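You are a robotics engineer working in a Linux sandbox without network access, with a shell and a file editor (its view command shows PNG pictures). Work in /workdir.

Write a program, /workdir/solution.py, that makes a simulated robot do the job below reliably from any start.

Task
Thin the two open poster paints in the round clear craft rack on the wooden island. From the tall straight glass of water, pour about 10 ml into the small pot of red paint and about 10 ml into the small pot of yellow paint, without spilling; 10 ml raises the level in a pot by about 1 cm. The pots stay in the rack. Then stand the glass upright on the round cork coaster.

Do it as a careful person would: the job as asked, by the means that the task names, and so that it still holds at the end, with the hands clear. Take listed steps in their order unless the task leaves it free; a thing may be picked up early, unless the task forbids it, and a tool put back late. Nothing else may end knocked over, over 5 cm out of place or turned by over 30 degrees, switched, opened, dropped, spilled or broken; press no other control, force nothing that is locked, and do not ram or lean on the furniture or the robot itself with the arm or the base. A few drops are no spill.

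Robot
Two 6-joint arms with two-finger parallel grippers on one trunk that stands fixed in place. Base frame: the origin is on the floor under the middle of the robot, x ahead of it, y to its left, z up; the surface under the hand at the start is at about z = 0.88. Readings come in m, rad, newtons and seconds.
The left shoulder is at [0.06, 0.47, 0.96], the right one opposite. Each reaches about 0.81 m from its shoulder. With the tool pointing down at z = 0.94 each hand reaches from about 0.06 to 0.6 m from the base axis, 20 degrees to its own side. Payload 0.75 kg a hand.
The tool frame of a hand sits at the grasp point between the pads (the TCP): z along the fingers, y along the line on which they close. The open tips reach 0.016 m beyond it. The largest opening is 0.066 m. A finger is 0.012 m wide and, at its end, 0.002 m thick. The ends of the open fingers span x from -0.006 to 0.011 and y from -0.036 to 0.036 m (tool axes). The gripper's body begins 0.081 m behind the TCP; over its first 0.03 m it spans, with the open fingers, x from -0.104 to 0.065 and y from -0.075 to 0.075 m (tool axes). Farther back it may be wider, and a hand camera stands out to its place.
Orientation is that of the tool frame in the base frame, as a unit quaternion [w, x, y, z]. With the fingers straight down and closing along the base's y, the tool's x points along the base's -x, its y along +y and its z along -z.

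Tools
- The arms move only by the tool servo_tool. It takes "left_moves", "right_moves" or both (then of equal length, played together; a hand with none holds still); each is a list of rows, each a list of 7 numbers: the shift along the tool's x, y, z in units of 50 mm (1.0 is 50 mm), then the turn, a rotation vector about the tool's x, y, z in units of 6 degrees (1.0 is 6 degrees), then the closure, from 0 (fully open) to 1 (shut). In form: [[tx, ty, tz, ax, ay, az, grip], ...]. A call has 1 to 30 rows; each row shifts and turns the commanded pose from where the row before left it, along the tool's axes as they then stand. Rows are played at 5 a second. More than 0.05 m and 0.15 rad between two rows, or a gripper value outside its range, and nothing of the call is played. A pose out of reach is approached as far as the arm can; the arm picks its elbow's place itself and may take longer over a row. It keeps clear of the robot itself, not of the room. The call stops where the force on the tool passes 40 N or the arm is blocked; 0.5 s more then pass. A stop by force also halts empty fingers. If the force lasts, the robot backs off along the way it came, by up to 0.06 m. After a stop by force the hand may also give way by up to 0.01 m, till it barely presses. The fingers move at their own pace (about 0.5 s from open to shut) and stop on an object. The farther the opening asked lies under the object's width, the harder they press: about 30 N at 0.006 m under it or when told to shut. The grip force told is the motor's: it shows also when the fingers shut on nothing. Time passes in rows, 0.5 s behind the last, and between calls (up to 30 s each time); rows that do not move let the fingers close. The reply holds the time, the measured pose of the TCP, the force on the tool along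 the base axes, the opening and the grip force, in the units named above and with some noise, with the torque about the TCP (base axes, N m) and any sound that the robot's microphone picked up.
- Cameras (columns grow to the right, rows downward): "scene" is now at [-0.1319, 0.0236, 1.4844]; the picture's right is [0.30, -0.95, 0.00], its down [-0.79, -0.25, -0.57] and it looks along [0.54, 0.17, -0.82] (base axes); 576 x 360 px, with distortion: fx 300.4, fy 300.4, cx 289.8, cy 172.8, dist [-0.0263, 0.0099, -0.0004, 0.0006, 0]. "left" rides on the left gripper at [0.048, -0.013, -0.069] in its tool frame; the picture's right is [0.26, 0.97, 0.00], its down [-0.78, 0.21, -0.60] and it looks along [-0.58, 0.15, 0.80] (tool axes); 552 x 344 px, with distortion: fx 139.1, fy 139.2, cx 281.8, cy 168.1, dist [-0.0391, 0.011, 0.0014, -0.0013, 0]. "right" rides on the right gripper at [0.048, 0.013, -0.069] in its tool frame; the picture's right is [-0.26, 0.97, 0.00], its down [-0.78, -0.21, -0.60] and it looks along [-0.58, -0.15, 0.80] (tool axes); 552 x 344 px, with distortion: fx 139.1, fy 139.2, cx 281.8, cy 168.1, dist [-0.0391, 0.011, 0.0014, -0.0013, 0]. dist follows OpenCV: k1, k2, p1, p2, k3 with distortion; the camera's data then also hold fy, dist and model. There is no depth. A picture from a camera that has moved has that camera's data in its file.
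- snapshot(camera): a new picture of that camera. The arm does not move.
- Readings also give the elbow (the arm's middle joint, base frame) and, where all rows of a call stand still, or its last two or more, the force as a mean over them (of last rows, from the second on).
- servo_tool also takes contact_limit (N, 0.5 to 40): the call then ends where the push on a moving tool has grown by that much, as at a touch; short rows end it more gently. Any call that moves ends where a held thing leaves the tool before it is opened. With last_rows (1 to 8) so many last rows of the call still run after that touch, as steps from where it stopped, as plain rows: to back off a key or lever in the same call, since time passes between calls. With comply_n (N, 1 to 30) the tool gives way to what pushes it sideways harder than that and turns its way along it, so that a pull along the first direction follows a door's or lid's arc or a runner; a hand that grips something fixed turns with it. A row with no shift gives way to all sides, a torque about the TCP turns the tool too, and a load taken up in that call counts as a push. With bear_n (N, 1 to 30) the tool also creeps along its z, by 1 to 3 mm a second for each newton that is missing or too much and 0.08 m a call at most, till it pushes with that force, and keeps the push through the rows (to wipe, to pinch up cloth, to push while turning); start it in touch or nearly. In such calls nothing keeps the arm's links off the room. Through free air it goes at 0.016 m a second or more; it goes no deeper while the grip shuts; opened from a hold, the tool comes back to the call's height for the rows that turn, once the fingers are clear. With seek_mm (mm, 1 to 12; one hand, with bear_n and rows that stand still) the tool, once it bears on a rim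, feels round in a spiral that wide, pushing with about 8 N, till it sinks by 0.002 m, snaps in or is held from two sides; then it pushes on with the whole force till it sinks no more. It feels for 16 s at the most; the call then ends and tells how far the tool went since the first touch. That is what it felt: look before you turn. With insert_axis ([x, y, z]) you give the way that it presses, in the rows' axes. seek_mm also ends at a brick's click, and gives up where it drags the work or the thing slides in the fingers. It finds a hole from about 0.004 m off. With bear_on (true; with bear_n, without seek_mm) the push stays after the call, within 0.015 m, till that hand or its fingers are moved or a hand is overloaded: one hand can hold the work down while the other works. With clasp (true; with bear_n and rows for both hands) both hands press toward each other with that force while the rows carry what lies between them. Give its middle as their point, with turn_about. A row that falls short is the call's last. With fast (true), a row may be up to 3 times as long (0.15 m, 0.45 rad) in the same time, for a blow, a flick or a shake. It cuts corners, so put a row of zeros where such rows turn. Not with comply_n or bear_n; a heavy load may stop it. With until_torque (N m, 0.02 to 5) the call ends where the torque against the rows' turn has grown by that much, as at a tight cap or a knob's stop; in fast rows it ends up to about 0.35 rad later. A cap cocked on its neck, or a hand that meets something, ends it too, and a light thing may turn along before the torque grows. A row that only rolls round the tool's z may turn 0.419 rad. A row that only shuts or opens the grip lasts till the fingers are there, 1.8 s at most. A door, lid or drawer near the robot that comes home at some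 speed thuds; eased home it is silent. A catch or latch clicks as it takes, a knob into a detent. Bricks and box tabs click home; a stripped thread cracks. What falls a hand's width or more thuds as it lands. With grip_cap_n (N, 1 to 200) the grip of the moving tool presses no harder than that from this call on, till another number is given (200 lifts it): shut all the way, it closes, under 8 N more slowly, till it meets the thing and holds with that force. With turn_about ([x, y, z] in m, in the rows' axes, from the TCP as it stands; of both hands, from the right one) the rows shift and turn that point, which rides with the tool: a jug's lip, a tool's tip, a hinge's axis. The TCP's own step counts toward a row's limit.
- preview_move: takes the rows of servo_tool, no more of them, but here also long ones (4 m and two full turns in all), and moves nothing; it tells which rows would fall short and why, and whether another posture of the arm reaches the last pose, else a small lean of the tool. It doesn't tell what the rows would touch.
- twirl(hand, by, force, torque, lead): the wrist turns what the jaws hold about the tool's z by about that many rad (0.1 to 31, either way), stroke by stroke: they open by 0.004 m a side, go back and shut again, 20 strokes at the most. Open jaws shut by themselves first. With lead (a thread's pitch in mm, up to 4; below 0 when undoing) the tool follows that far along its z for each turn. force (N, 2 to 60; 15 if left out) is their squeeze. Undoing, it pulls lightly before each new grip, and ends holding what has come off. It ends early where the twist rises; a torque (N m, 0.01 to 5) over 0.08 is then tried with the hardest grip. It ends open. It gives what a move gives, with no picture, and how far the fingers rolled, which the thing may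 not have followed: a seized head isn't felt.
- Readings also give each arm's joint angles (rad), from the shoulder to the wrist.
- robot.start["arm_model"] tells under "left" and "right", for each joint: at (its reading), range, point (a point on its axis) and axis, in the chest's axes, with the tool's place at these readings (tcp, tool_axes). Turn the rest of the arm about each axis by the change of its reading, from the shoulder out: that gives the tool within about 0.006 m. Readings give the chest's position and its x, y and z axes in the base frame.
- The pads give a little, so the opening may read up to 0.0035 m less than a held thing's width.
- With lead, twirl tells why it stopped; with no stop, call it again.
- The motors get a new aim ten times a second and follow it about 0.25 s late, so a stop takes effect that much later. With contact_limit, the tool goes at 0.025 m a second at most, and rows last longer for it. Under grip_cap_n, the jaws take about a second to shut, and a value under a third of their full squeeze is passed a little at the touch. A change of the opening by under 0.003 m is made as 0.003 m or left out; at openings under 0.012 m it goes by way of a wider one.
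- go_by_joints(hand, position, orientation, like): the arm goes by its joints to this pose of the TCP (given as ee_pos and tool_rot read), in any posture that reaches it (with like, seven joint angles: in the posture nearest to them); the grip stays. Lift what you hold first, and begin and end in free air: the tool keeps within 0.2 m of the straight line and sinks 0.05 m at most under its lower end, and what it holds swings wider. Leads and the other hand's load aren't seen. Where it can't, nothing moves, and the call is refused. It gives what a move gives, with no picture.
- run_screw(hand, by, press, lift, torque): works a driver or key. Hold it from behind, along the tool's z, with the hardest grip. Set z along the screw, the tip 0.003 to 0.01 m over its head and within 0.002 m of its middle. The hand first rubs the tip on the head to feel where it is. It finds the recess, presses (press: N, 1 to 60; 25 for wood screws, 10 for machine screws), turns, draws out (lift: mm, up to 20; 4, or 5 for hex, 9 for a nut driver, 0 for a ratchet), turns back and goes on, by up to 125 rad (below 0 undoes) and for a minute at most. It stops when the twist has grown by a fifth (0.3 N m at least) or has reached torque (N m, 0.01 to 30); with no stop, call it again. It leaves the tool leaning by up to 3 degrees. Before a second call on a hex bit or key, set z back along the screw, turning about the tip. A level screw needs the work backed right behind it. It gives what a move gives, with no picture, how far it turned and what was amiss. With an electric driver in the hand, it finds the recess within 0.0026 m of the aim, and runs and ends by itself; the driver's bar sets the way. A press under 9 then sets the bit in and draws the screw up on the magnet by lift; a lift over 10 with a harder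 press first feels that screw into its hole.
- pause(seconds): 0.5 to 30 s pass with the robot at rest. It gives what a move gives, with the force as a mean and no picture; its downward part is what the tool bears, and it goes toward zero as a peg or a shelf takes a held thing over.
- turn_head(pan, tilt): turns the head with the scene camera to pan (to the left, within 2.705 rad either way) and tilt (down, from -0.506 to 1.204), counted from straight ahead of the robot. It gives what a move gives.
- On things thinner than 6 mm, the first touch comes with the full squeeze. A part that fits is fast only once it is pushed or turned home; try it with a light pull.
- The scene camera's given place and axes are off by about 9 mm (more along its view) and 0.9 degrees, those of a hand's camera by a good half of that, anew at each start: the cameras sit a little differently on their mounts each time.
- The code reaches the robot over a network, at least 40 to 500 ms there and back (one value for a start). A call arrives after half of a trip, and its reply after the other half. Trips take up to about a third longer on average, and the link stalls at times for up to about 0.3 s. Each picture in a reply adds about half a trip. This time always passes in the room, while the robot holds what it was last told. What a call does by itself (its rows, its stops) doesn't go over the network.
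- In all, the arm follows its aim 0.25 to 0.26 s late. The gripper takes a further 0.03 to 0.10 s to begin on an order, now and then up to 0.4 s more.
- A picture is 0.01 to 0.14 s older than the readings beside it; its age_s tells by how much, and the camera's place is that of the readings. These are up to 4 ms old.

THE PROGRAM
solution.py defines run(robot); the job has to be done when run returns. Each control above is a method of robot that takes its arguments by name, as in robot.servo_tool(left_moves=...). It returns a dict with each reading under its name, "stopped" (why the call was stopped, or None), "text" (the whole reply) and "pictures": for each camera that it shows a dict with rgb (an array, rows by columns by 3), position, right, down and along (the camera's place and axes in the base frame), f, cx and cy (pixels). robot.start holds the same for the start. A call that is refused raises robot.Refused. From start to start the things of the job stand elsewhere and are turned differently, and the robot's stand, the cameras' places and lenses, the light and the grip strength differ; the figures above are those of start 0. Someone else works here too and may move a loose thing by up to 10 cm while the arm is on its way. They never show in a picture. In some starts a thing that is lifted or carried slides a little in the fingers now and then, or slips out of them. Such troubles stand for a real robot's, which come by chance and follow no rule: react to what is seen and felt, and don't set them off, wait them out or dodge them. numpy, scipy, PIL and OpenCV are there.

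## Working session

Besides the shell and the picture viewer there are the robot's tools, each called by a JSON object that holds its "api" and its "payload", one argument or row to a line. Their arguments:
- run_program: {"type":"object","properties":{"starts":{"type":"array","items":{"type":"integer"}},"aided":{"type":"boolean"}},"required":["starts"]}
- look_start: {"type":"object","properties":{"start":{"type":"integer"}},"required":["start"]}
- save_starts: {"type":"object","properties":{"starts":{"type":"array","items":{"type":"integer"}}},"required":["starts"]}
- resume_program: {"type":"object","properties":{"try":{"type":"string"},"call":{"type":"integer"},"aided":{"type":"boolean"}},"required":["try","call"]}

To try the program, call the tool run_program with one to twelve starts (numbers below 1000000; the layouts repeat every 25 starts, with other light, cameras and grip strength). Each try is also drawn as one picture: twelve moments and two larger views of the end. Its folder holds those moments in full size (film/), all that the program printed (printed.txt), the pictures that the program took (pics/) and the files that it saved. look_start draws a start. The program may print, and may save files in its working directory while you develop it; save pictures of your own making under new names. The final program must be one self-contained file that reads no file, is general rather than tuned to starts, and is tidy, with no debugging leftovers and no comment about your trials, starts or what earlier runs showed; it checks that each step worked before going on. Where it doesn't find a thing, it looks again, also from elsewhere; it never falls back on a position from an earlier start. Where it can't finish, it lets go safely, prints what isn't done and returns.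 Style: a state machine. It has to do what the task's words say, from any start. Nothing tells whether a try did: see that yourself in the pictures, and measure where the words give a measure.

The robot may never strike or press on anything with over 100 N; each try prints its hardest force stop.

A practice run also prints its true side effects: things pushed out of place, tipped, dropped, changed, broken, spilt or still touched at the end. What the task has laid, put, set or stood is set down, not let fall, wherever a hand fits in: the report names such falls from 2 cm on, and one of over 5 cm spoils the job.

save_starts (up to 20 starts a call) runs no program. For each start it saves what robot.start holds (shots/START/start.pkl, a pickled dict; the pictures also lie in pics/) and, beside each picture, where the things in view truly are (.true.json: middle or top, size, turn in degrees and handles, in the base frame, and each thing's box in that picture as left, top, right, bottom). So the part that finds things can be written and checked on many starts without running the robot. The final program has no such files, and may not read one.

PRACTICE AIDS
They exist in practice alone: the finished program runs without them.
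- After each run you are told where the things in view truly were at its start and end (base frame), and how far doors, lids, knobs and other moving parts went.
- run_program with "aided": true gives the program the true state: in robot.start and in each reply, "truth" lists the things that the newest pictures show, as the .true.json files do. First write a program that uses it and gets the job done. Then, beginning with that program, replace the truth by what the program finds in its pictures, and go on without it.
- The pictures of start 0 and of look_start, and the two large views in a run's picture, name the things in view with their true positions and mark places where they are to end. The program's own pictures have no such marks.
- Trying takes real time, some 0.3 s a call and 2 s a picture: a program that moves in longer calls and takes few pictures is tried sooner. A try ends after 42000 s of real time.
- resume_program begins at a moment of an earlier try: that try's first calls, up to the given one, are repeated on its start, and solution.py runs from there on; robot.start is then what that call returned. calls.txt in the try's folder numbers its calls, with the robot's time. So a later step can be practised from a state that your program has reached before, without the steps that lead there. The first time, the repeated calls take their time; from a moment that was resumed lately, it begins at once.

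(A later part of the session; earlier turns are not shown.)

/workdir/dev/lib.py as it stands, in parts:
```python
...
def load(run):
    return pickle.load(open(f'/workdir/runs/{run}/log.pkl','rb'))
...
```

{"api": "run_program", "payload": {
  "starts": [1,2,3,4,7,12,17,24],
  "aided": true
}}

```text
start 1: the program ran to its end; ended at 88 s after 55 calls; force stops 0; side effects: highball is still touched; picture: runs/018_start1/film.png
truly, at the start (base frame, m): tall glass middle [0.435, -0.085, 0.955], turned 63.0 degrees; poster paint pot middle [0.328, 0.208, 0.92], turned -90.0 degrees; poster paint pot middle [0.343, 0.07, 0.92], turned -90.0 degrees; coaster middle [0.617, -0.213, 0.883], turned -10.0 degrees; paint pot lid middle [0.312, 0.16, 0.951], turned -90.0 degrees; paint pot lid middle [0.319, 0.113, 0.951], turned -90.0 degrees; glue cap middle [0.42, 0.17, 1.029], turned -90.0 degrees; paint pot lid middle [0.361, 0.13, 0.951], turned -90.0 degrees; wooden craft stick middle [0.393, 0.077, 0.983], turned -90.0 degrees; glue cap middle [0.414, 0.238, 1.029], turned -90.0 degrees; wooden craft stick middle [0.404, 0.076, 0.983], turned -90.0 degrees; glue cap middle [0.45, 0.131, 1.023], turned -90.0 degrees; wooden craft stick middle [0.415, 0.075, 0.984], turned -90.0 degrees; poster paint pot middle [0.312, 0.16, 0.92], turned -90.0 degrees; poster paint pot middle [0.319, 0.113, 0.92], turned -90.0 degrees; wooden craft stick middle [0.426, 0.075, 0.984], turned -90.0 degrees
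truly, at the end (base frame, m): tall glass middle [0.429, -0.092, 1.015], turned 65.0 degrees; poster paint pot middle [0.328, 0.208, 0.92], turned -90.0 degrees; poster paint pot middle [0.343, 0.07, 0.92], turned -90.0 degrees; coaster middle [0.617, -0.213, 0.883], turned -10.0 degrees; art brush middle [0.415, 0.033, 0.967], turned -90.0 degrees; wooden craft stick middle [0.426, 0.075, 0.984], turned -90.0 degrees; wooden craft stick middle [0.415, 0.075, 0.984], turned -90.0 degrees; wooden craft stick middle [0.404, 0.076, 0.983], turned -90.0 degrees; wooden craft stick middle [0.393, 0.077, 0.983], turned -90.0 degrees; green pencil middle [0.474, 0.088, 0.968], turned -90.0 degrees; green pencil middle [0.46, 0.093, 0.971], turned -90.0 degrees; glue cap middle [0.45, 0.131, 1.023], turned -90.0 degrees; paper glue bottle middle [0.45, 0.131, 0.953], turned -90.0 degrees; glue cap middle [0.42, 0.17, 1.029], turned -90.0 degrees; paint pot lid middle [0.361, 0.13, 0.951], turned -90.0 degrees; paint pot lid middle [0.319, 0.113, 0.951], turned -90.0 degrees
truly, parts that move: craft turntable turns from 0 (shut) to 360 (open) degrees: -0 at the start, -0 to -0 on the way, -0 at the end
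take: the glass may have been moved
take: the held glass was not made out
recover: the held glass was not made out
recover: the held glass was not made out
recover: the held glass was not made out
recover: the held glass was not made out
recover: the held glass was not made out
recover: the held glass was not made out
recover: the held glass was not made out
recover: the held glass was not made out
recover: the held glass was not made out
recover: the held glass was not made out
give_up: the held glass was not made out
Not done: the red paint has not got its 10 ml; the yellow paint has not got its 10 ml; the glass is not on the coaster

start 2: the program ran to its end; ended at 334 s after 184 calls; force stops 0; side effects: none; picture: runs/018_start2/film.png
truly, at the start (base frame, m): tall glass middle [0.389, 0.021, 0.955], turned -131.0 degrees; poster paint pot middle [0.414, 0.268, 0.92], turned 80.0 degrees; poster paint pot middle [0.412, 0.12, 0.92], turned -90.0 degrees; coaster middle [0.584, -0.081, 0.883], turned -68.0 degrees; paint pot lid middle [0.388, 0.163, 0.951], turned -90.0 degrees; paint pot lid middle [0.381, 0.21, 0.951], turned -90.0 degrees; paint pot lid middle [0.429, 0.18, 0.951], turned -90.0 degrees; wooden craft stick middle [0.462, 0.127, 0.983], turned -90.0 degrees; poster paint pot middle [0.388, 0.163, 0.92], turned -90.0 degrees; poster paint pot middle [0.381, 0.21, 0.92], turned -90.0 degrees; wooden craft stick middle [0.473, 0.126, 0.983], turned -90.0 degrees; glue cap middle [0.489, 0.22, 1.029], turned -90.0 degrees; wooden craft stick middle [0.484, 0.125, 0.984], turned -90.0 degrees; wooden craft stick middle [0.495, 0.125, 0.984], turned -90.0 degrees; poster paint pot middle [0.429, 0.18, 0.92], turned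 -90.0 degrees; art brush middle [0.484, 0.083, 0.967], turned -90.0 degrees
truly, at the end (base frame, m): tall glass middle [0.576, -0.095, 0.961], turned 170.0 degrees; poster paint pot middle [0.414, 0.268, 0.92], turned 80.0 degrees; poster paint pot middle [0.412, 0.12, 0.92], turned -90.0 degrees; coaster middle [0.584, -0.081, 0.883], turned -68.0 degrees; glue cap middle [0.483, 0.288, 1.029], turned -90.0 degrees; glue cap middle [0.489, 0.22, 1.029], turned -90.0 degrees; paint pot lid middle [0.45, 0.46, 0.886], turned -90.0 degrees; paint pot lid middle [0.45, 0.4, 0.886], turned -90.0 degrees; craft glue bottle middle [0.483, 0.288, 0.954], turned -90.0 degrees; paint pot lid middle [0.381, 0.21, 0.951], turned -90.0 degrees; glue cap middle [0.519, 0.181, 1.023], turned -90.0 degrees; tacky glue bottle middle [0.489, 0.22, 0.956], turned -90.0 degrees; paint pot lid middle [0.429, 0.18, 0.951], turned -90.0 degrees; poster paint pot middle [0.381, 0.21, 0.92], turned -90.0 degrees; paint pot lid middle [0.388, 0.163, 0.951], turned -90.0 degrees
truly, parts that move: craft turntable turns from 0 (shut) to 360 (open) degrees: -0 at the start, -0 to -0 on the way, -0 at the end
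aim: the red pot was lost from sight
aim: the red pot was lost from sight
aim: the red pot was lost from sight
aim: the red pot was lost from sight
aim: the lip could not be brought over the red pot
Both paints are thinned and the glass is on the coaster.

start 3: the program ran to its end; ended at 318 s after 164 calls; force stops 0; side effects: none; picture: runs/018_start3/film.png
truly, at the start (base frame, m): tall glass middle [0.454, -0.276, 0.955], turned -28.0 degrees; poster paint pot middle [0.378, 0.137, 0.92], turned -90.0 degrees; poster paint pot middle [0.393, -0.001, 0.92], turned -90.0 degrees; coaster middle [0.664, -0.212, 0.883], turned 24.0 degrees; paint pot lid middle [0.362, 0.089, 0.951], turned -90.0 degrees; paint pot lid middle [0.369, 0.042, 0.951], turned -90.0 degrees; glue cap middle [0.47, 0.099, 1.029], turned -90.0 degrees; paint pot lid middle [0.41, 0.059, 0.951], turned -90.0 degrees; glue cap middle [0.464, 0.167, 1.029], turned -90.0 degrees; wooden craft stick middle [0.443, 0.006, 0.983], turned -90.0 degrees; poster paint pot middle [0.362, 0.089, 0.92], turned -90.0 degrees; poster paint pot middle [0.369, 0.042, 0.92], turned -90.0 degrees; wooden craft stick middle [0.454, 0.005, 0.983], turned -90.0 degrees; glue cap middle [0.5, 0.06, 1.023], turned -90.0 degrees; wooden craft stick middle [0.465, 0.004, 0.984], turned -90.0 degrees; poster paint pot middle [0.41, 0.059, 0.92], turned -90.0 degrees
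truly, at the end (base frame, m): tall glass middle [0.666, -0.216, 0.961], turned -59.0 degrees; poster paint pot middle [0.381, 0.137, 0.92], turned -91.0 degrees; poster paint pot middle [0.393, 0.0, 0.92], turned -91.0 degrees; coaster middle [0.664, -0.212, 0.883], turned 24.0 degrees; paint pot lid middle [0.35, 0.41, 0.886], turned -90.0 degrees; paint pot lid middle [0.35, 0.35, 0.886], turned -90.0 degrees; glue cap middle [0.466, 0.166, 1.029], turned -91.0 degrees
truly, parts that move: craft turntable turns from 0 (shut) to 360 (open) degrees: -0 at the start, -0.8 to -0 on the way, -0.8 at the end
Both paints are thinned and the glass is on the coaster.

start 4: the program ran to its end; ended at 294 s after 137 calls; force stops 0; side effects: none; picture: runs/018_start4/film.png
truly, at the start (base frame, m): tall glass middle [0.283, -0.252, 0.955], turned -48.0 degrees; poster paint pot middle [0.378, -0.017, 0.92], turned -90.0 degrees; poster paint pot middle [0.393, -0.155, 0.92], turned -90.0 degrees; coaster middle [0.536, -0.334, 0.883], turned -131.0 degrees; art brush middle [0.465, -0.192, 0.967], turned -90.0 degrees; wooden craft stick middle [0.443, -0.148, 0.983], turned -90.0 degrees; wooden craft stick middle [0.454, -0.149, 0.983], turned -90.0 degrees; wooden craft stick middle [0.465, -0.15, 0.984], turned -90.0 degrees; wooden craft stick middle [0.476, -0.15, 0.984], turned -90.0 degrees; paint pot lid middle [0.369, -0.112, 0.951], turned -90.0 degrees; paint pot lid middle [0.41, -0.095, 0.951], turned -90.0 degrees; glue cap middle [0.5, -0.094, 1.023], turned -90.0 degrees; poster paint pot middle [0.369, -0.112, 0.92], turned -90.0 degrees; paint pot lid middle [0.362, -0.065, 0.951], turned -90.0 degrees; glue cap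 middle [0.47, -0.055, 1.029], turned -90.0 degrees; green pencil middle [0.51, -0.132, 0.971], turned -90.0 degrees
truly, at the end (base frame, m): tall glass middle [0.531, -0.328, 0.961], turned -1.0 degrees; poster paint pot middle [0.378, -0.017, 0.92], turned -90.0 degrees; poster paint pot middle [0.393, -0.155, 0.92], turned -90.0 degrees; coaster middle [0.536, -0.334, 0.883], turned -131.0 degrees; art brush middle [0.465, -0.192, 0.967], turned -90.0 degrees; paint pot lid middle [0.35, 0.26, 0.886], turned -90.0 degrees; wooden craft stick middle [0.443, -0.148, 0.983], turned -90.0 degrees; wooden craft stick middle [0.454, -0.149, 0.983], turned -90.0 degrees; wooden craft stick middle [0.465, -0.15, 0.984], turned -90.0 degrees; wooden craft stick middle [0.476, -0.15, 0.984], turned -90.0 degrees; paint pot lid middle [0.35, 0.2, 0.886], turned -90.0 degrees
truly, parts that move: craft turntable turns from 0 (shut) to 360 (open) degrees: -0 at the start, -0 to -0 on the way, -0 at the end
take: the glass does not stand where it was seen
aim: the yellow pot was lost from sight
Both paints are thinned and the glass is on the coaster.

start 7: the program ran to its end; ended at 187 s after 95 calls; force stops 0; side effects: none; picture: runs/018_start7/film.png
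truly, at the start (base frame, m): tall glass middle [0.475, -0.211, 0.955], turned -56.0 degrees; poster paint pot middle [0.378, 0.08, 0.92], turned -90.0 degrees; poster paint pot middle [0.393, -0.058, 0.92], turned -90.0 degrees; coaster middle [0.594, -0.267, 0.883], turned 170.0 degrees; paint pot lid middle [0.35, 0.41, 0.886], turned -90.0 degrees; art brush middle [0.465, -0.095, 0.967], turned -90.0 degrees; paint pot lid middle [0.35, 0.35, 0.886], turned -90.0 degrees; wooden craft stick middle [0.443, -0.051, 0.983], turned -90.0 degrees; wooden craft stick middle [0.454, -0.052, 0.983], turned -90.0 degrees; wooden craft stick middle [0.465, -0.053, 0.984], turned -90.0 degrees; wooden craft stick middle [0.476, -0.053, 0.984], turned -90.0 degrees; paint pot lid middle [0.369, -0.015, 0.951], turned -90.0 degrees; paint pot lid middle [0.41, 0.002, 0.951], turned -90.0 degrees; poster paint pot middle [0.369, -0.015, 0.92], turned -90.0 degrees; green pencil middle [0.51, -0.035, 0.971], turned -90.0 degrees; glue cap middle [0.5, 0.003, 1.023], turned -90.0 degrees
truly, at the end (base frame, m): tall glass middle [0.363, -0.164, 0.955], turned -58.0 degrees; poster paint pot middle [0.378, 0.08, 0.92], turned -90.0 degrees; poster paint pot middle [0.393, -0.058, 0.92], turned -90.0 degrees; coaster middle [0.594, -0.267, 0.883], turned 170.0 degrees; paint pot lid middle [0.35, 0.41, 0.886], turned -90.0 degrees; paint pot lid middle [0.35, 0.35, 0.886], turned -90.0 degrees; glue cap middle [0.464, 0.11, 1.029], turned -90.0 degrees
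truly, parts that move: craft turntable turns from 0 (shut) to 360 (open) degrees: -0 at the start, -0 to -0 on the way, -0 at the end
stand_aside: no bare place on the table can be reached
stand_aside: no bare place on the table can be reached
stand_aside: no bare place on the table can be reached
stand_aside: no bare place on the table can be reached
stand_aside: no bare place on the table can be reached
stand_aside: no bare place on the table can be reached
stand_aside: no bare place on the table can be reached
stand_aside: no bare place on the table can be reached
stand_aside: no bare place on the table can be reached
stand_aside: no bare place on the table can be reached
stand_aside: no bare place on the table can be reached
stand_aside: no bare place on the table can be reached
Not done: the red paint has not got its 10 ml; the yellow paint has not got its 10 ml; the glass is not on the coaster

start 12: the program ran to its end; ended at 217 s after 112 calls; force stops 0; side effects: none; picture: runs/018_start12/film.png
truly, at the start (base frame, m): tall glass middle [0.297, -0.317, 0.955], turned -170.0 degrees; poster paint pot middle [0.328, -0.001, 0.92], turned -90.0 degrees; poster paint pot middle [0.343, -0.139, 0.92], turned -90.0 degrees; coaster middle [0.462, -0.392, 0.883], turned -79.0 degrees; paint pot lid middle [0.3, 0.31, 0.886], turned -90.0 degrees; art brush middle [0.415, -0.176, 0.967], turned -90.0 degrees; wooden craft stick middle [0.393, -0.132, 0.983], turned -90.0 degrees; wooden craft stick middle [0.404, -0.133, 0.983], turned -90.0 degrees; wooden craft stick middle [0.415, -0.134, 0.984], turned -90.0 degrees; wooden craft stick middle [0.426, -0.134, 0.984], turned -90.0 degrees; paint pot lid middle [0.3, 0.25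, 0.886], turned -90.0 degrees; paint pot lid middle [0.319, -0.096, 0.951], turned -90.0 degrees; glue cap middle [0.45, -0.078, 1.023], turned -90.0 degrees; paint pot lid middle [0.36, -0.079, 0.951], turned -90.0 degrees; poster paint pot middle [0.319, -0.096, 0.92], turned -90.0 degrees; green pencil middle [0.46, -0.116, 0.971], turned -90.0 degrees
truly, at the end (base frame, m): tall glass middle [0.461, -0.393, 0.961], turned -168.0 degrees; poster paint pot middle [0.328, -0.001, 0.92], turned -90.0 degrees; poster paint pot middle [0.343, -0.139, 0.92], turned -90.0 degrees; coaster middle [0.463, -0.392, 0.883], turned -79.0 degrees; paint pot lid middle [0.3, 0.31, 0.886], turned -90.0 degrees; art brush middle [0.415, -0.176, 0.967], turned -90.0 degrees; paint pot lid middle [0.3, 0.25, 0.886], turned -90.0 degrees; wooden craft stick middle [0.404, -0.133, 0.983], turned -90.0 degrees; wooden craft stick middle [0.393, -0.132, 0.983], turned -90.0 degrees; wooden craft stick middle [0.415, -0.134, 0.984], turned -90.0 degrees; wooden craft stick middle [0.426, -0.134, 0.984], turned -90.0 degrees
truly, parts that move: craft turntable turns from 0 (shut) to 360 (open) degrees: -0 at the start, -0 to -0 on the way, -0 at the end
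Both paints are thinned and the glass is on the coaster.

start 17: the program ran to its end; ended at 350 s after 173 calls; force stops 0; side effects: none; picture: runs/018_start17/film.png
truly, at the start (base frame, m): tall glass middle [0.349, -0.183, 0.955], turned 106.0 degrees; poster paint pot middle [0.374, 0.215, 0.92], turned 1.0 degrees; poster paint pot middle [0.36, 0.07, 0.92], turned -90.0 degrees; coaster middle [0.5, -0.088, 0.883], turned -95.0 degrees; paint pot lid middle [0.336, 0.113, 0.951], turned -90.0 degrees; paint pot lid middle [0.329, 0.16, 0.951], turned -90.0 degrees; glue cap middle [0.437, 0.17, 1.029], turned -90.0 degrees; wooden craft stick middle [0.41, 0.077, 0.983], turned -90.0 degrees; paint pot lid middle [0.377, 0.13, 0.951], turned -90.0 degrees; wooden craft stick middle [0.421, 0.076, 0.983], turned -90.0 degrees; wooden craft stick middle [0.432, 0.075, 0.984], turned -90.0 degrees; glue cap middle [0.431, 0.238, 1.029], turned -90.0 degrees; glue cap middle [0.467, 0.131, 1.023], turned -90.0 degrees; poster paint pot middle [0.336, 0.113, 0.92], turned -90.0 degrees; wooden craft stick middle [0.443, 0.075, 0.984], turned -90.0 degrees; poster paint pot middle [0.329, 0.16, 0.92], turned -90.0 degrees
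truly, at the end (base frame, m): tall glass middle [0.505, -0.091, 0.961], turned 40.0 degrees; poster paint pot middle [0.374, 0.215, 0.92], turned 1.0 degrees; poster paint pot middle [0.36, 0.07, 0.92], turned -90.0 degrees; coaster middle [0.5, -0.088, 0.883], turned -95.0 degrees; glue cap middle [0.431, 0.238, 1.029], turned -90.0 degrees; paint pot lid middle [0.35, 0.41, 0.886], turned -90.0 degrees; paint pot lid middle [0.35, 0.35, 0.886], turned -90.0 degrees; glue cap middle [0.437, 0.17, 1.029], turned -90.0 degrees; craft glue bottle middle [0.431, 0.238, 0.954], turned -90.0 degrees; glue cap middle [0.467, 0.131, 1.023], turned -90.0 degrees; paint pot lid middle [0.329, 0.16, 0.951], turned -90.0 degrees; tacky glue bottle middle [0.437, 0.17, 0.956], turned -90.0 degrees
truly, parts that move: craft turntable turns from 0 (shut) to 360 (open) degrees: -0 at the start, -0 to -0 on the way, -0 at the end
take: the glass may have been moved
Both paints are thinned and the glass is on the coaster.

start 24: the program ran to its end; ended at 413 s after 198 calls; force stops 0; side effects: none; picture: runs/018_start24/film.png
truly, at the start (base frame, m): tall glass middle [0.441, -0.027, 0.955], turned 92.0 degrees; poster paint pot middle [0.486, 0.269, 0.92], turned -82.0 degrees; poster paint pot middle [0.474, 0.12, 0.92], turned -90.0 degrees; coaster middle [0.469, -0.15, 0.883], turned 43.0 degrees; paint pot lid middle [0.45, 0.163, 0.951], turned -90.0 degrees; paint pot lid middle [0.443, 0.21, 0.951], turned -90.0 degrees; poster paint pot middle [0.45, 0.163, 0.92], turned -90.0 degrees; poster paint pot middle [0.443, 0.21, 0.92], turned -90.0 degrees; paint pot lid middle [0.491, 0.18, 0.951], turned -90.0 degrees; wooden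 craft stick middle [0.524, 0.127, 0.983], turned -90.0 degrees; wooden craft stick middle [0.535, 0.126, 0.983], turned -90.0 degrees; glue cap middle [0.551, 0.22, 1.029], turned -90.0 degrees; poster paint pot middle [0.491, 0.18, 0.92], turned -90.0 degrees; wooden craft stick middle [0.546, 0.125, 0.984], turned -90.0 degrees; art brush middle [0.546, 0.083, 0.967], turned -90.0 degrees; wooden craft stick middle [0.557, 0.125, 0.984], turned -90.0 degrees
truly, at the end (base frame, m): tall glass middle [0.47, -0.154, 0.961], turned 47.0 degrees; poster paint pot middle [0.486, 0.269, 0.92], turned -82.0 degrees; poster paint pot middle [0.474, 0.12, 0.92], turned -90.0 degrees; coaster middle [0.469, -0.15, 0.883], turned 43.0 degrees; glue cap middle [0.545, 0.288, 1.029], turned -90.0 degrees; paint pot lid middle [0.35, 0.46, 0.886], turned -90.0 degrees; paint pot lid middle [0.35, 0.4, 0.886], turned -90.0 degrees; glue cap middle [0.551, 0.22, 1.029], turned -90.0 degrees; craft glue bottle middle [0.545, 0.288, 0.954], turned -90.0 degrees; paint pot lid middle [0.443, 0.21, 0.951], turned -90.0 degrees; poster paint pot middle [0.443, 0.21, 0.92], turned -90.0 degrees; glue cap middle [0.581, 0.181, 1.023], turned -90.0 degrees; paint pot lid middle [0.491, 0.18, 0.951], turned -90.0 degrees; tacky glue bottle middle [0.551, 0.22, 0.956], turned -90.0 degrees; paint pot lid middle [0.45, 0.163, 0.951], turned -90.0 degrees
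truly, parts that move: craft turntable turns from 0 (shut) to 360 (open) degrees: -0 at the start, -0 to -0 on the way, -0 at the end
take: the left arm was stopped: stopped in row 10 (left hand): the held thing left the tool; the commanded pose is now the measured one
recover: the glass is not in the fingers
take: the glass does not stand where it was seen
aim: the glass slid in the fingers
Both paints are thinned and the glass is on the coaster.
```

```bash
cd /workdir; grep -v -E " (play|route|stance) " runs/018_start1/say.txt | cut -c1-150 | head -50
```

```text
   0.0    0 #2 STATE survey
  11.9   10 #9 rack 0.629 0.4 0.329 0.0
  11.9   11 #10 glass [ 0.458 -0.092  0.88 ] 1.072
  11.9   11 #11 coaster from head [ 0.634 -0.218  0.886] 0.536
  11.9   11 #12 STATE choose
  11.9   14 #13 pourer red {'right': -1, 'left': np.float64(0.0036949206363618655)}
  11.9   14 #14 STATE take
  11.9   20 #15 pourer yellow {'right': np.float64(0.003333966486319299), 'left': np.float64(0.004333966486319298)}
  24.5   34 #23 mount right [ 48.815   9.49  -66.6  ]
  24.5   34 #25 sight [-22.475  18.027  -6.371] [-1.603 -7.918] 0.539 True
  24.5   34 #26 TROUBLE the glass may have been moved
  24.5   34 #27 STATE recover
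  24.5   34 #28 STATE survey
  34.7   43 #36 rack 0.629 0.404 0.337 0.0
  34.7   43 #37 glass [ 0.458 -0.092  0.88 ] 1.081
  34.7   43 #38 coaster from head [ 0.634 -0.218  0.886] 0.537
  34.7   43 #39 STATE choose
  34.7   43 #40 STATE take
  44.4   54 #49 sight [-22.305  18.092  -5.718] [-1.991 -7.636] 0.573 True
  49.0   61 #56 rim [ 441.584  -78.058 1031.473] [-2.995 -7.835] 0.41 True
  53.9   66 #61 rim [ 439.416  -91.495 1035.681] [-3.924 -0.769] 0.387 True
  53.9   66 #62 aside [-14.17   -0.835  27.254]
  56.0   70 #67 rim [ 438.452  -91.773 1035.818] [-3.832 -0.905] 0.395 True
  56.0   70 #68 aside [-9.403 -0.336 26.061]
  58.7   74 #73 rim [ 435.999  -85.777 1032.716] [-4.13  -6.122] 0.442 True
  58.7   74 #74 aside [-6.202 -2.707 23.657]
  63.4   81 #81 rim [ 438.459  -88.008 1033.914] [-2.839 -2.729] 0.505 True
  63.4   81 #82 aside [-1.668  2.19  -6.539]
  68.0   86 #87 hold [ 38.603   0.107 -15.12 ] [56.511 -0.919 -9.409] 0.521
  70.2   90 #92 hold [ 38.761   0.281 -15.308] [ 56.405  -0.721 -10.039] 0.542
  73.9  101 #97 hold [  7.117  -0.669 -19.178] [ 32.504  -1.468 -47.161] 0.356
  73.9  102 #100 hold [  7.222   0.109 -17.465] [ 37.5    -0.317 -43.318] 0.338
  73.9  102 #101 TROUBLE the held glass was not made out
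  73.9  102 #102 STATE recover
  73.9  104 #105 hold [  7.508   0.262 -18.165] [ 34.924  -0.54  -45.419] 0.325
  73.9  105 #108 hold [  6.581   0.228 -18.789] [ 32.081  -0.408 -47.47 ] 0.336
  73.9  105 #109 TROUBLE the held glass was not made out
  73.9  105 #110 STATE recover
  73.9  107 #113 hold [  5.595  -0.222 -18.987] [ 30.312  -1.289 -48.604] 0.352
  73.9  108 #116 hold [  8.194   0.204 -18.183] [ 35.811  -1.281 -44.707] 0.326
  73.9  108 #117 TROUBLE the held glass was not made out
  73.9  108 #118 STATE recover
  73.9  110 #121 hold [  7.813   0.147 -18.483] [ 34.817  -0.459 -45.501] 0.342
  73.9  111 #124 hold [  7.673   0.319 -19.429] [ 31.673  -0.248 -47.745] 0.328
  73.9  111 #125 TROUBLE the held glass was not made out
  73.9  111 #126 STATE recover
  73.9  113 #129 hold [  7.978   0.257 -19.052] [ 33.185  -0.482 -46.705] 0.321
  73.9  114 #132 hold [  7.729  -0.063 -18.344] [ 34.607  -1.431 -45.641] 0.328
  73.9  114 #133 TROUBLE the held glass was not made out
  73.9  114 #134 STATE recover
```

```bash
cd /workdir; cat dev/show.py; grep -v -E " (play|route|stance|aside|lower) " runs/018_start2/say.txt | cut -c1-130 | sed -n 20,110p
```

```text
exec(open('/workdir/dev/lib.py').read())
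if __name__=='__main__':
    L=load(sys.argv[1]); cols,scale=int(sys.argv[2]),float(sys.argv[3]); box=eval(sys.argv[4]); want=[int(x) for x in sys.argv[5:]]; ims=[]
    for i,h,v,q,T,N in views(L):
        if i not in want: continue
        p,R=forward(h,q)[:2]; sets=[]
        for n in N:
            if n[0]=='hold': hd=holdof(n); sets=[(circle(p+R@hd.rim,R@hd.axis,RIM_RADIUS,24)[0],(0,255,0))]
            if n[0]=='pot': sets.append((circle(np.array(n[2])*1e-3,UP,POT_MOUTH,16)[0],(255,0,0)))
            if n[0]=='rim': sets.append((circle(np.array(n[1])*1e-3,unit(np.r_[np.array(n[2])*DEG,1]),RIM_RADIUS,24)[0],(0,255,0)))
            if n[0]=='coaster': sets.append((circle(np.array(n[1])*1e-3,UP,COASTER_RADIUS,24)[0],(255,0,255)))
        ims.append(crop(v,sets,box,scale,str(i)))
    tile(ims,cols)
  58.8   90 #80 STATE choose
  58.8   90 #81 STATE aim
  58.8   91 #82 way -64.0 70.0 0.025 1.0 3.348
  67.2  105 #90 hold [37.331  1.055 -9.578] [ 56.038   1.413 -11.856] 0.561
  67.2  105 #91 sight pot [ 69.398   0.797 -74.912] 0.394
  67.2  106 #92 sight pot [ 69.139   0.708 -74.86 ] 0.379
  69.8  110 #97 hold [ 37.313   0.446 -10.316] [ 56.121   0.791 -11.517] 0.573
  69.8  110 #98 sight pot [ 36.299   3.534 -15.958] 0.348
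  69.8  110 #99 sight pot [ 38.405   3.88  -18.932] 0.333
  72.8  116 #104 hold [37.381  1.376 -9.79 ] [ 56.072   1.554 -11.675] 0.571
  72.8  116 #105 sight pot [19.942  2.562  7.973] 0.727
  72.8  118 #106 way -64.0 70.0 0.025 1.0 3.128
  78.1  135 #111 hold [36.91   0.763 -7.883] [ 55.771   1.302 -13.066] 0.522
  78.1  135 #112 pot red [417.485 250.823 947.727] [2.96  5.091] 0.576
  78.1  135 #113 miss [-13.67   -4.812  66.067]
  80.9  172 #118 hold [ 37.345   0.685 -10.879] [ 56.15    0.92  -11.366] 0.514
  80.9  172 #119 pot red [419.993 251.749 931.965] [-1.758  3.923] 0.424
  80.9  172 #120 miss [-5.424 -1.013 41.636]
  83.2  205 #125 hold [ 37.105   1.864 -10.416] [ 56.085   1.547 -11.615] 0.534
  83.2  205 #126 pot red [422.413 251.582 923.508] [-9.821  5.067] 0.333
  83.2  205 #127 TROUBLE the red pot was lost from sight
  83.2  205 #128 STATE recover
  88.3  265 #135 hold [37.043 -0.354 -8.616] [ 55.924   0.357 -12.459] 0.544
  88.3  265 #136 STATE choose
  88.3  265 #137 STATE aim
  88.3  267 #138 way -64.0 70.0 0.025 1.0 3.227
  91.2  272 #144 hold [ 37.361   1.005 -10.236] [ 56.061   1.289 -11.762] 0.559
  91.2  272 #145 sight pot [-1.868  1.237 -1.989] 0.53
  91.2  273 #146 way -64.0 70.0 0.025 1.0 3.151
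  95.8  287 #151 hold [37.077 -0.636 -9.092] [ 55.965   0.695 -12.258] 0.514
  95.8  287 #152 pot red [416.705 250.726 947.765] [1.231 4.056] 0.667
  95.8  287 #153 miss [-14.844  -4.243  63.222]
  98.3  321 #158 hold [ 37.362   0.438 -10.701] [ 56.142   0.79  -11.415] 0.536
  98.3  321 #159 pot red [422.567 251.26  925.216] [-2.314  4.562] 0.348
  98.3  321 #160 TROUBLE the red pot was lost from sight
  98.3  321 #161 STATE recover
 102.6  379 #168 hold [ 37.287   0.241 -10.538] [ 56.056   0.383 -11.846] 0.553
 102.6  379 #169 STATE choose
 102.6  379 #170 STATE aim
 102.6  380 #171 way -64.0 70.0 0.025 1.0 3.224
 105.4  385 #177 hold [ 37.283   0.606 -10.637] [ 56.088   0.846 -11.671] 0.546
 105.4  385 #178 sight pot [0.055 0.609 0.104] 0.561
 105.4  386 #179 way -64.0 70.0 0.025 1.0 3.173
 110.0  394 #184 hold [ 37.095   0.947 -12.112] [ 55.939   1.397 -12.314] 0.525
 110.0  395 #185 pot red [416.544 250.208 947.456] [1.307 4.421] 0.667
 110.0  395 #186 miss [-16.886  -3.925  65.998]
 112.8  411 #191 hold [ 37.311   0.48  -10.91 ] [ 56.124   0.664 -11.511] 0.541
 112.8  411 #192 pot red [420.095 251.013 931.135] [-0.72   3.865] 0.439
 112.8  411 #193 miss [-4.997 -1.748 42.275]
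 115.1  438 #198 hold [ 37.467  -0.141 -10.331] [ 56.103  -0.004 -11.629] 0.528
 115.1  438 #199 pot red [421.209 251.757 926.05 ] [-8.963  4.95 ] 0.318
 115.1  438 #200 TROUBLE the red pot was lost from sight
 115.1  438 #201 STATE recover
 120.2  504 #208 hold [ 37.224   0.231 -10.472] [ 56.07    0.549 -11.774] 0.566
 120.2  504 #209 STATE choose
 120.2  504 #210 STATE aim
 120.2  505 #211 way -64.0 70.0 0.025 1.0 3.227
 123.0  510 #217 hold [ 37.315   0.571 -10.68 ] [ 56.106   0.831 -11.584] 0.55
 123.0  510 #218 sight pot [ 0.108  0.122 -0.246] 0.606
 123.0  511 #219 way -64.0 70.0 0.025 1.0 3.176
 127.7  524 #224 hold [ 37.221   0.904 -12.24 ] [ 55.968   1.143 -12.208] 0.528
 127.7  524 #225 pot red [417.    250.651 947.551] [0.872 4.841] 0.667
 127.7  524 #226 miss [-15.936  -4.302  63.939]
 130.4  558 #231 hold [ 37.212   0.568 -10.885] [ 56.101   0.844 -11.611] 0.532
 130.4  558 #232 pot red [420.318 251.442 931.307] [-1.504  4.427] 0.424
 130.4  558 #233 miss [-4.341 -1.637 41.924]
 132.7  589 #238 hold [ 37.344   0.083 -10.444] [ 56.076   0.115 -11.76 ] 0.533
 132.7  589 #239 pot red [420.843 251.118 925.179] [-8.229  5.009] 0.333
 132.7  589 #240 TROUBLE the red pot was lost from sight
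 132.7  589 #241 STATE recover
 137.6  646 #248 hold [36.912 -0.554 -8.642] [ 55.86   -0.016 -12.744] 0.564
 137.6  646 #249 STATE choose
 137.6  646 #250 STATE aim
 137.6  648 #251 way -64.0 70.0 0.025 1.0 3.341
 140.5  652 #257 hold [ 37.208   0.293 -10.709] [ 56.088   0.427 -11.694] 0.556
 140.5  652 #258 sight pot [0.455 0.355 0.324] 0.606
 140.5  654 #259 way -64.0 70.0 0.025 1.0 3.282
 145.2  672 #264 hold [ 37.262   0.29  -11.015] [ 56.123   0.633 -11.516] 0.521
 145.2  672 #265 pot red [416.751 249.936 947.764] [0.977 4.197] 0.636
 145.2  672 #266 miss [-14.642  -4.44   62.404]
 147.7  704 #271 hold [ 37.169   0.044 -10.959] [ 56.106   0.378 -11.611] 0.519
 147.7  704 #272 pot red [418.83  251.006 933.815] [-1.006  3.202] 0.439
 147.7  704 #273 miss [-4.936 -1.89  40.244]
 150.0  736 #278 hold [ 37.055   1.442 -10.61 ] [ 56.079   1.225 -11.683] 0.525
 150.0  736 #279 pot red [414.534 252.651 938.625] [-1.14   3.304] 0.394
 150.0  736 #280 miss [ 4.324 -2.344  3.926]
 151.7  757 #285 hold [ 37.143   0.533 -10.653] [ 56.059   0.581 -11.828] 0.532
 151.7  757 #286 pot red [413.61  253.374 941.852] [-0.831  3.262] 0.47
 151.7  757 #287 miss [ 1.214 -1.25  -3.392]
 154.8  799 #294 hold [ 37.083   1.044 -10.14 ] [ 56.015   0.65  -12.03 ] 0.524
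 154.8  799 #295 pot red [417.011 252.719 935.389] [-4.201  4.502] 0.409
```

```bash
cd /workdir; python dev/show.py 018_start1 3 1.1 "(30,0,522,344)" 48 55 60 72 91 96; cp dev/s.png dev/s1.png; python dev/show.py 018_start2 3 2.2 "(150,40,400,260)" 89 96 103 110 117 124;  sed -n '/#92 /,/#97 /p' runs/018_start1/say.txt | cut -c1-170
```

```text
  70.2   90 #92 hold [ 38.761   0.281 -15.308] [ 56.405  -0.721 -10.039] 0.542
  73.9   99 #94 play right 13 [0.492 0.26  1.735 1.684 0.988 1.108] [-3.277 39.281 15.11   3.226  7.785 -8.807] 0.058 None
  73.9  101 #97 hold [  7.117  -0.669 -19.178] [ 32.504  -1.468 -47.161] 0.356
```

View /workdir/dev/s1.png

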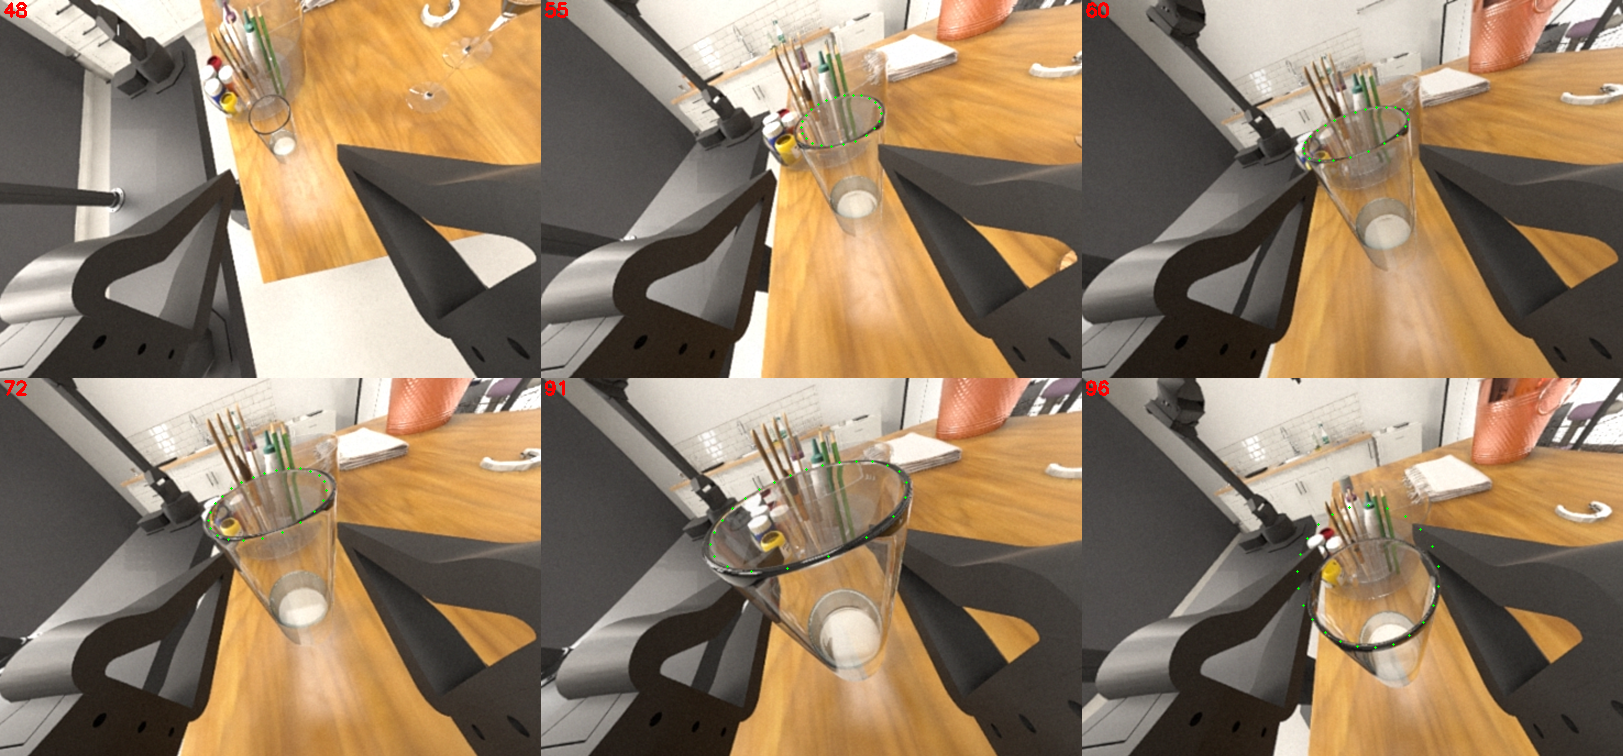

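View /workdir/dev/s.png

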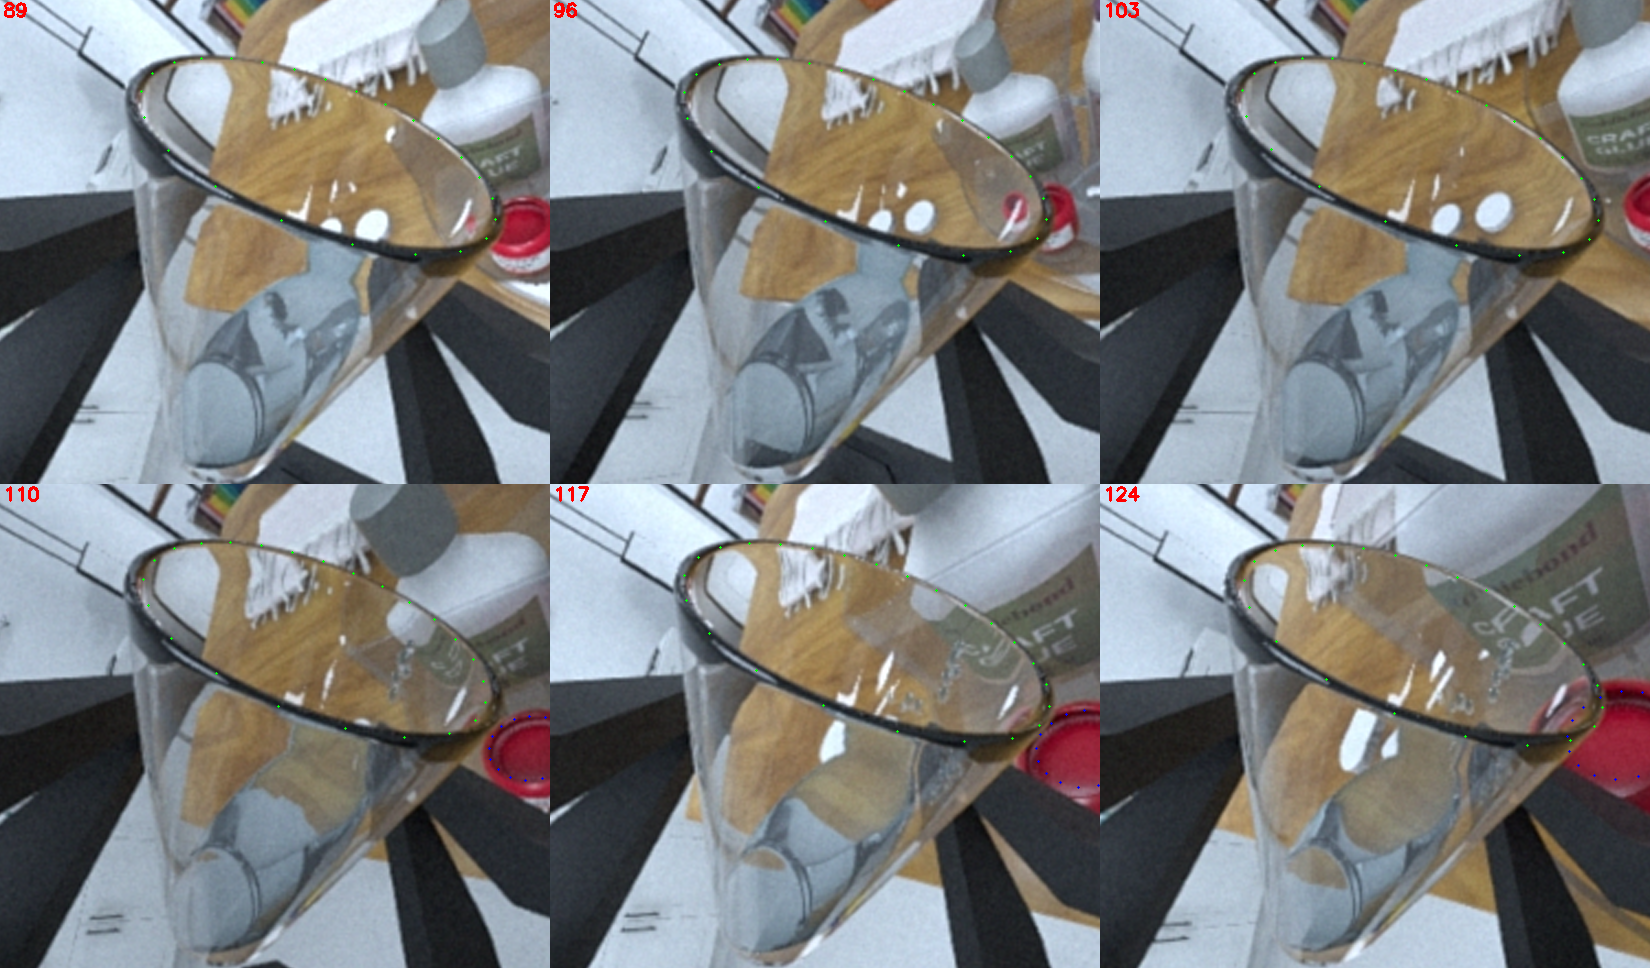

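```bash
cd /workdir; cat > /tmp/t.py <<'E'
import json,glob
for s in range(25):
    f=glob.glob(f'shots/{s}/pics/*scene*.true.json')+glob.glob(f'shots/{s}/*scene*.true.json')
    d=json.load(open(f[0])); d=d if isinstance(d,list) else d.get('things',d)
    print(s,[(t['centre'],t['size'],t['yaw']) for t in d if t['name']=='poster paint pot'][:2])
E
python /tmp/t.py; python dev/show.py 018_start2 3 4 "(320,70,450,200)" 89 103 110 117 124 285
```

```text
0 [([0.328, 0.258, 0.92], [0.041, 0.041, 0.047], -90.0), ([0.343, 0.12, 0.92], [0.041, 0.041, 0.047], -90.0)]
1 [([0.328, 0.208, 0.92], [0.041, 0.041, 0.047], -90.0), ([0.343, 0.07, 0.92], [0.041, 0.041, 0.047], -90.0)]
2 [([0.414, 0.268, 0.92], [0.041, 0.041, 0.047], 80.0), ([0.412, 0.12, 0.92], [0.041, 0.041, 0.047], -90.0)]
3 [([0.378, 0.137, 0.92], [0.041, 0.041, 0.047], -90.0), ([0.393, -0.001, 0.92], [0.041, 0.041, 0.047], -90.0)]
4 [([0.378, -0.017, 0.92], [0.041, 0.041, 0.047], -90.0), ([0.393, -0.155, 0.92], [0.041, 0.041, 0.047], -90.0)]
5 [([0.378, 0.169, 0.92], [0.041, 0.041, 0.047], -90.0), ([0.393, 0.031, 0.92], [0.041, 0.041, 0.047], -90.0)]
6 [([0.45, 0.158, 0.92], [0.041, 0.041, 0.047], -90.0), ([0.465, 0.02, 0.92], [0.041, 0.041, 0.047], -90.0)]
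7 [([0.378, 0.08, 0.92], [0.041, 0.041, 0.047], -90.0), ([0.393, -0.058, 0.92], [0.041, 0.041, 0.047], -90.0)]
8 [([0.328, -0.031, 0.92], [0.041, 0.041, 0.047], -90.0), ([0.343, -0.169, 0.92], [0.041, 0.041, 0.047], -90.0)]
9 [([0.335, 0.108, 0.92], [0.041, 0.041, 0.047], -90.0), ([0.35, -0.03, 0.92], [0.041, 0.041, 0.047], -90.0)]
10 [([0.393, 0.208, 0.92], [0.041, 0.041, 0.047], -90.0), ([0.408, 0.07, 0.92], [0.041, 0.041, 0.047], -90.0)]
11 [([0.422, 0.058, 0.92], [0.041, 0.041, 0.047], -90.0), ([0.437, -0.08, 0.92], [0.041, 0.041, 0.047], -90.0)]
12 [([0.328, -0.001, 0.92], [0.041, 0.041, 0.047], -90.0), ([0.343, -0.139, 0.92], [0.041, 0.041, 0.047], -90.0)]
13 [([0.424, 0.158, 0.92], [0.041, 0.041, 0.047], -90.0), ([0.439, 0.02, 0.92], [0.041, 0.041, 0.047], -90.0)]
14 [([0.43, 0.116, 0.92], [0.041, 0.041, 0.047], -94.0), ([0.443, -0.032, 0.92], [0.041, 0.041, 0.047], -90.0)]
15 [([0.339, 0.158, 0.92], [0.041, 0.041, 0.047], -90.0), ([0.354, 0.02, 0.92], [0.041, 0.041, 0.047], -90.0)]
16 [([0.432, 0.108, 0.92], [0.041, 0.041, 0.047], -90.0), ([0.447, -0.03, 0.92], [0.041, 0.041, 0.047], -90.0)]
17 [([0.374, 0.215, 0.92], [0.041, 0.041, 0.047], 1.0), ([0.36, 0.07, 0.92], [0.041, 0.041, 0.047], -90.0)]
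18 [([0.378, 0.015, 0.92], [0.041, 0.041, 0.047], -90.0), ([0.393, -0.123, 0.92], [0.041, 0.041, 0.047], -90.0)]
19 [([0.438, 0.058, 0.92], [0.041, 0.041, 0.047], -90.0), ([0.453, -0.08, 0.92], [0.041, 0.041, 0.047], -90.0)]
20 [([0.378, 0.039, 0.92], [0.041, 0.041, 0.047], -90.0), ([0.393, -0.099, 0.92], [0.041, 0.041, 0.047], -90.0)]
21 [([0.328, 0.208, 0.92], [0.041, 0.041, 0.047], -90.0), ([0.343, 0.07, 0.92], [0.041, 0.041, 0.047], -90.0)]
22 [([0.241, 0.258, 0.92], [0.041, 0.041, 0.047], -90.0), ([0.256, 0.12, 0.92], [0.041, 0.041, 0.047], -90.0)]
23 [([0.283, 0.058, 0.92], [0.041, 0.041, 0.047], -90.0), ([0.298, -0.08, 0.92], [0.041, 0.041, 0.047], -90.0)]
24 [([0.486, 0.269, 0.92], [0.041, 0.041, 0.047], -82.0), ([0.474, 0.12, 0.92], [0.041, 0.041, 0.047], -90.0)]
```

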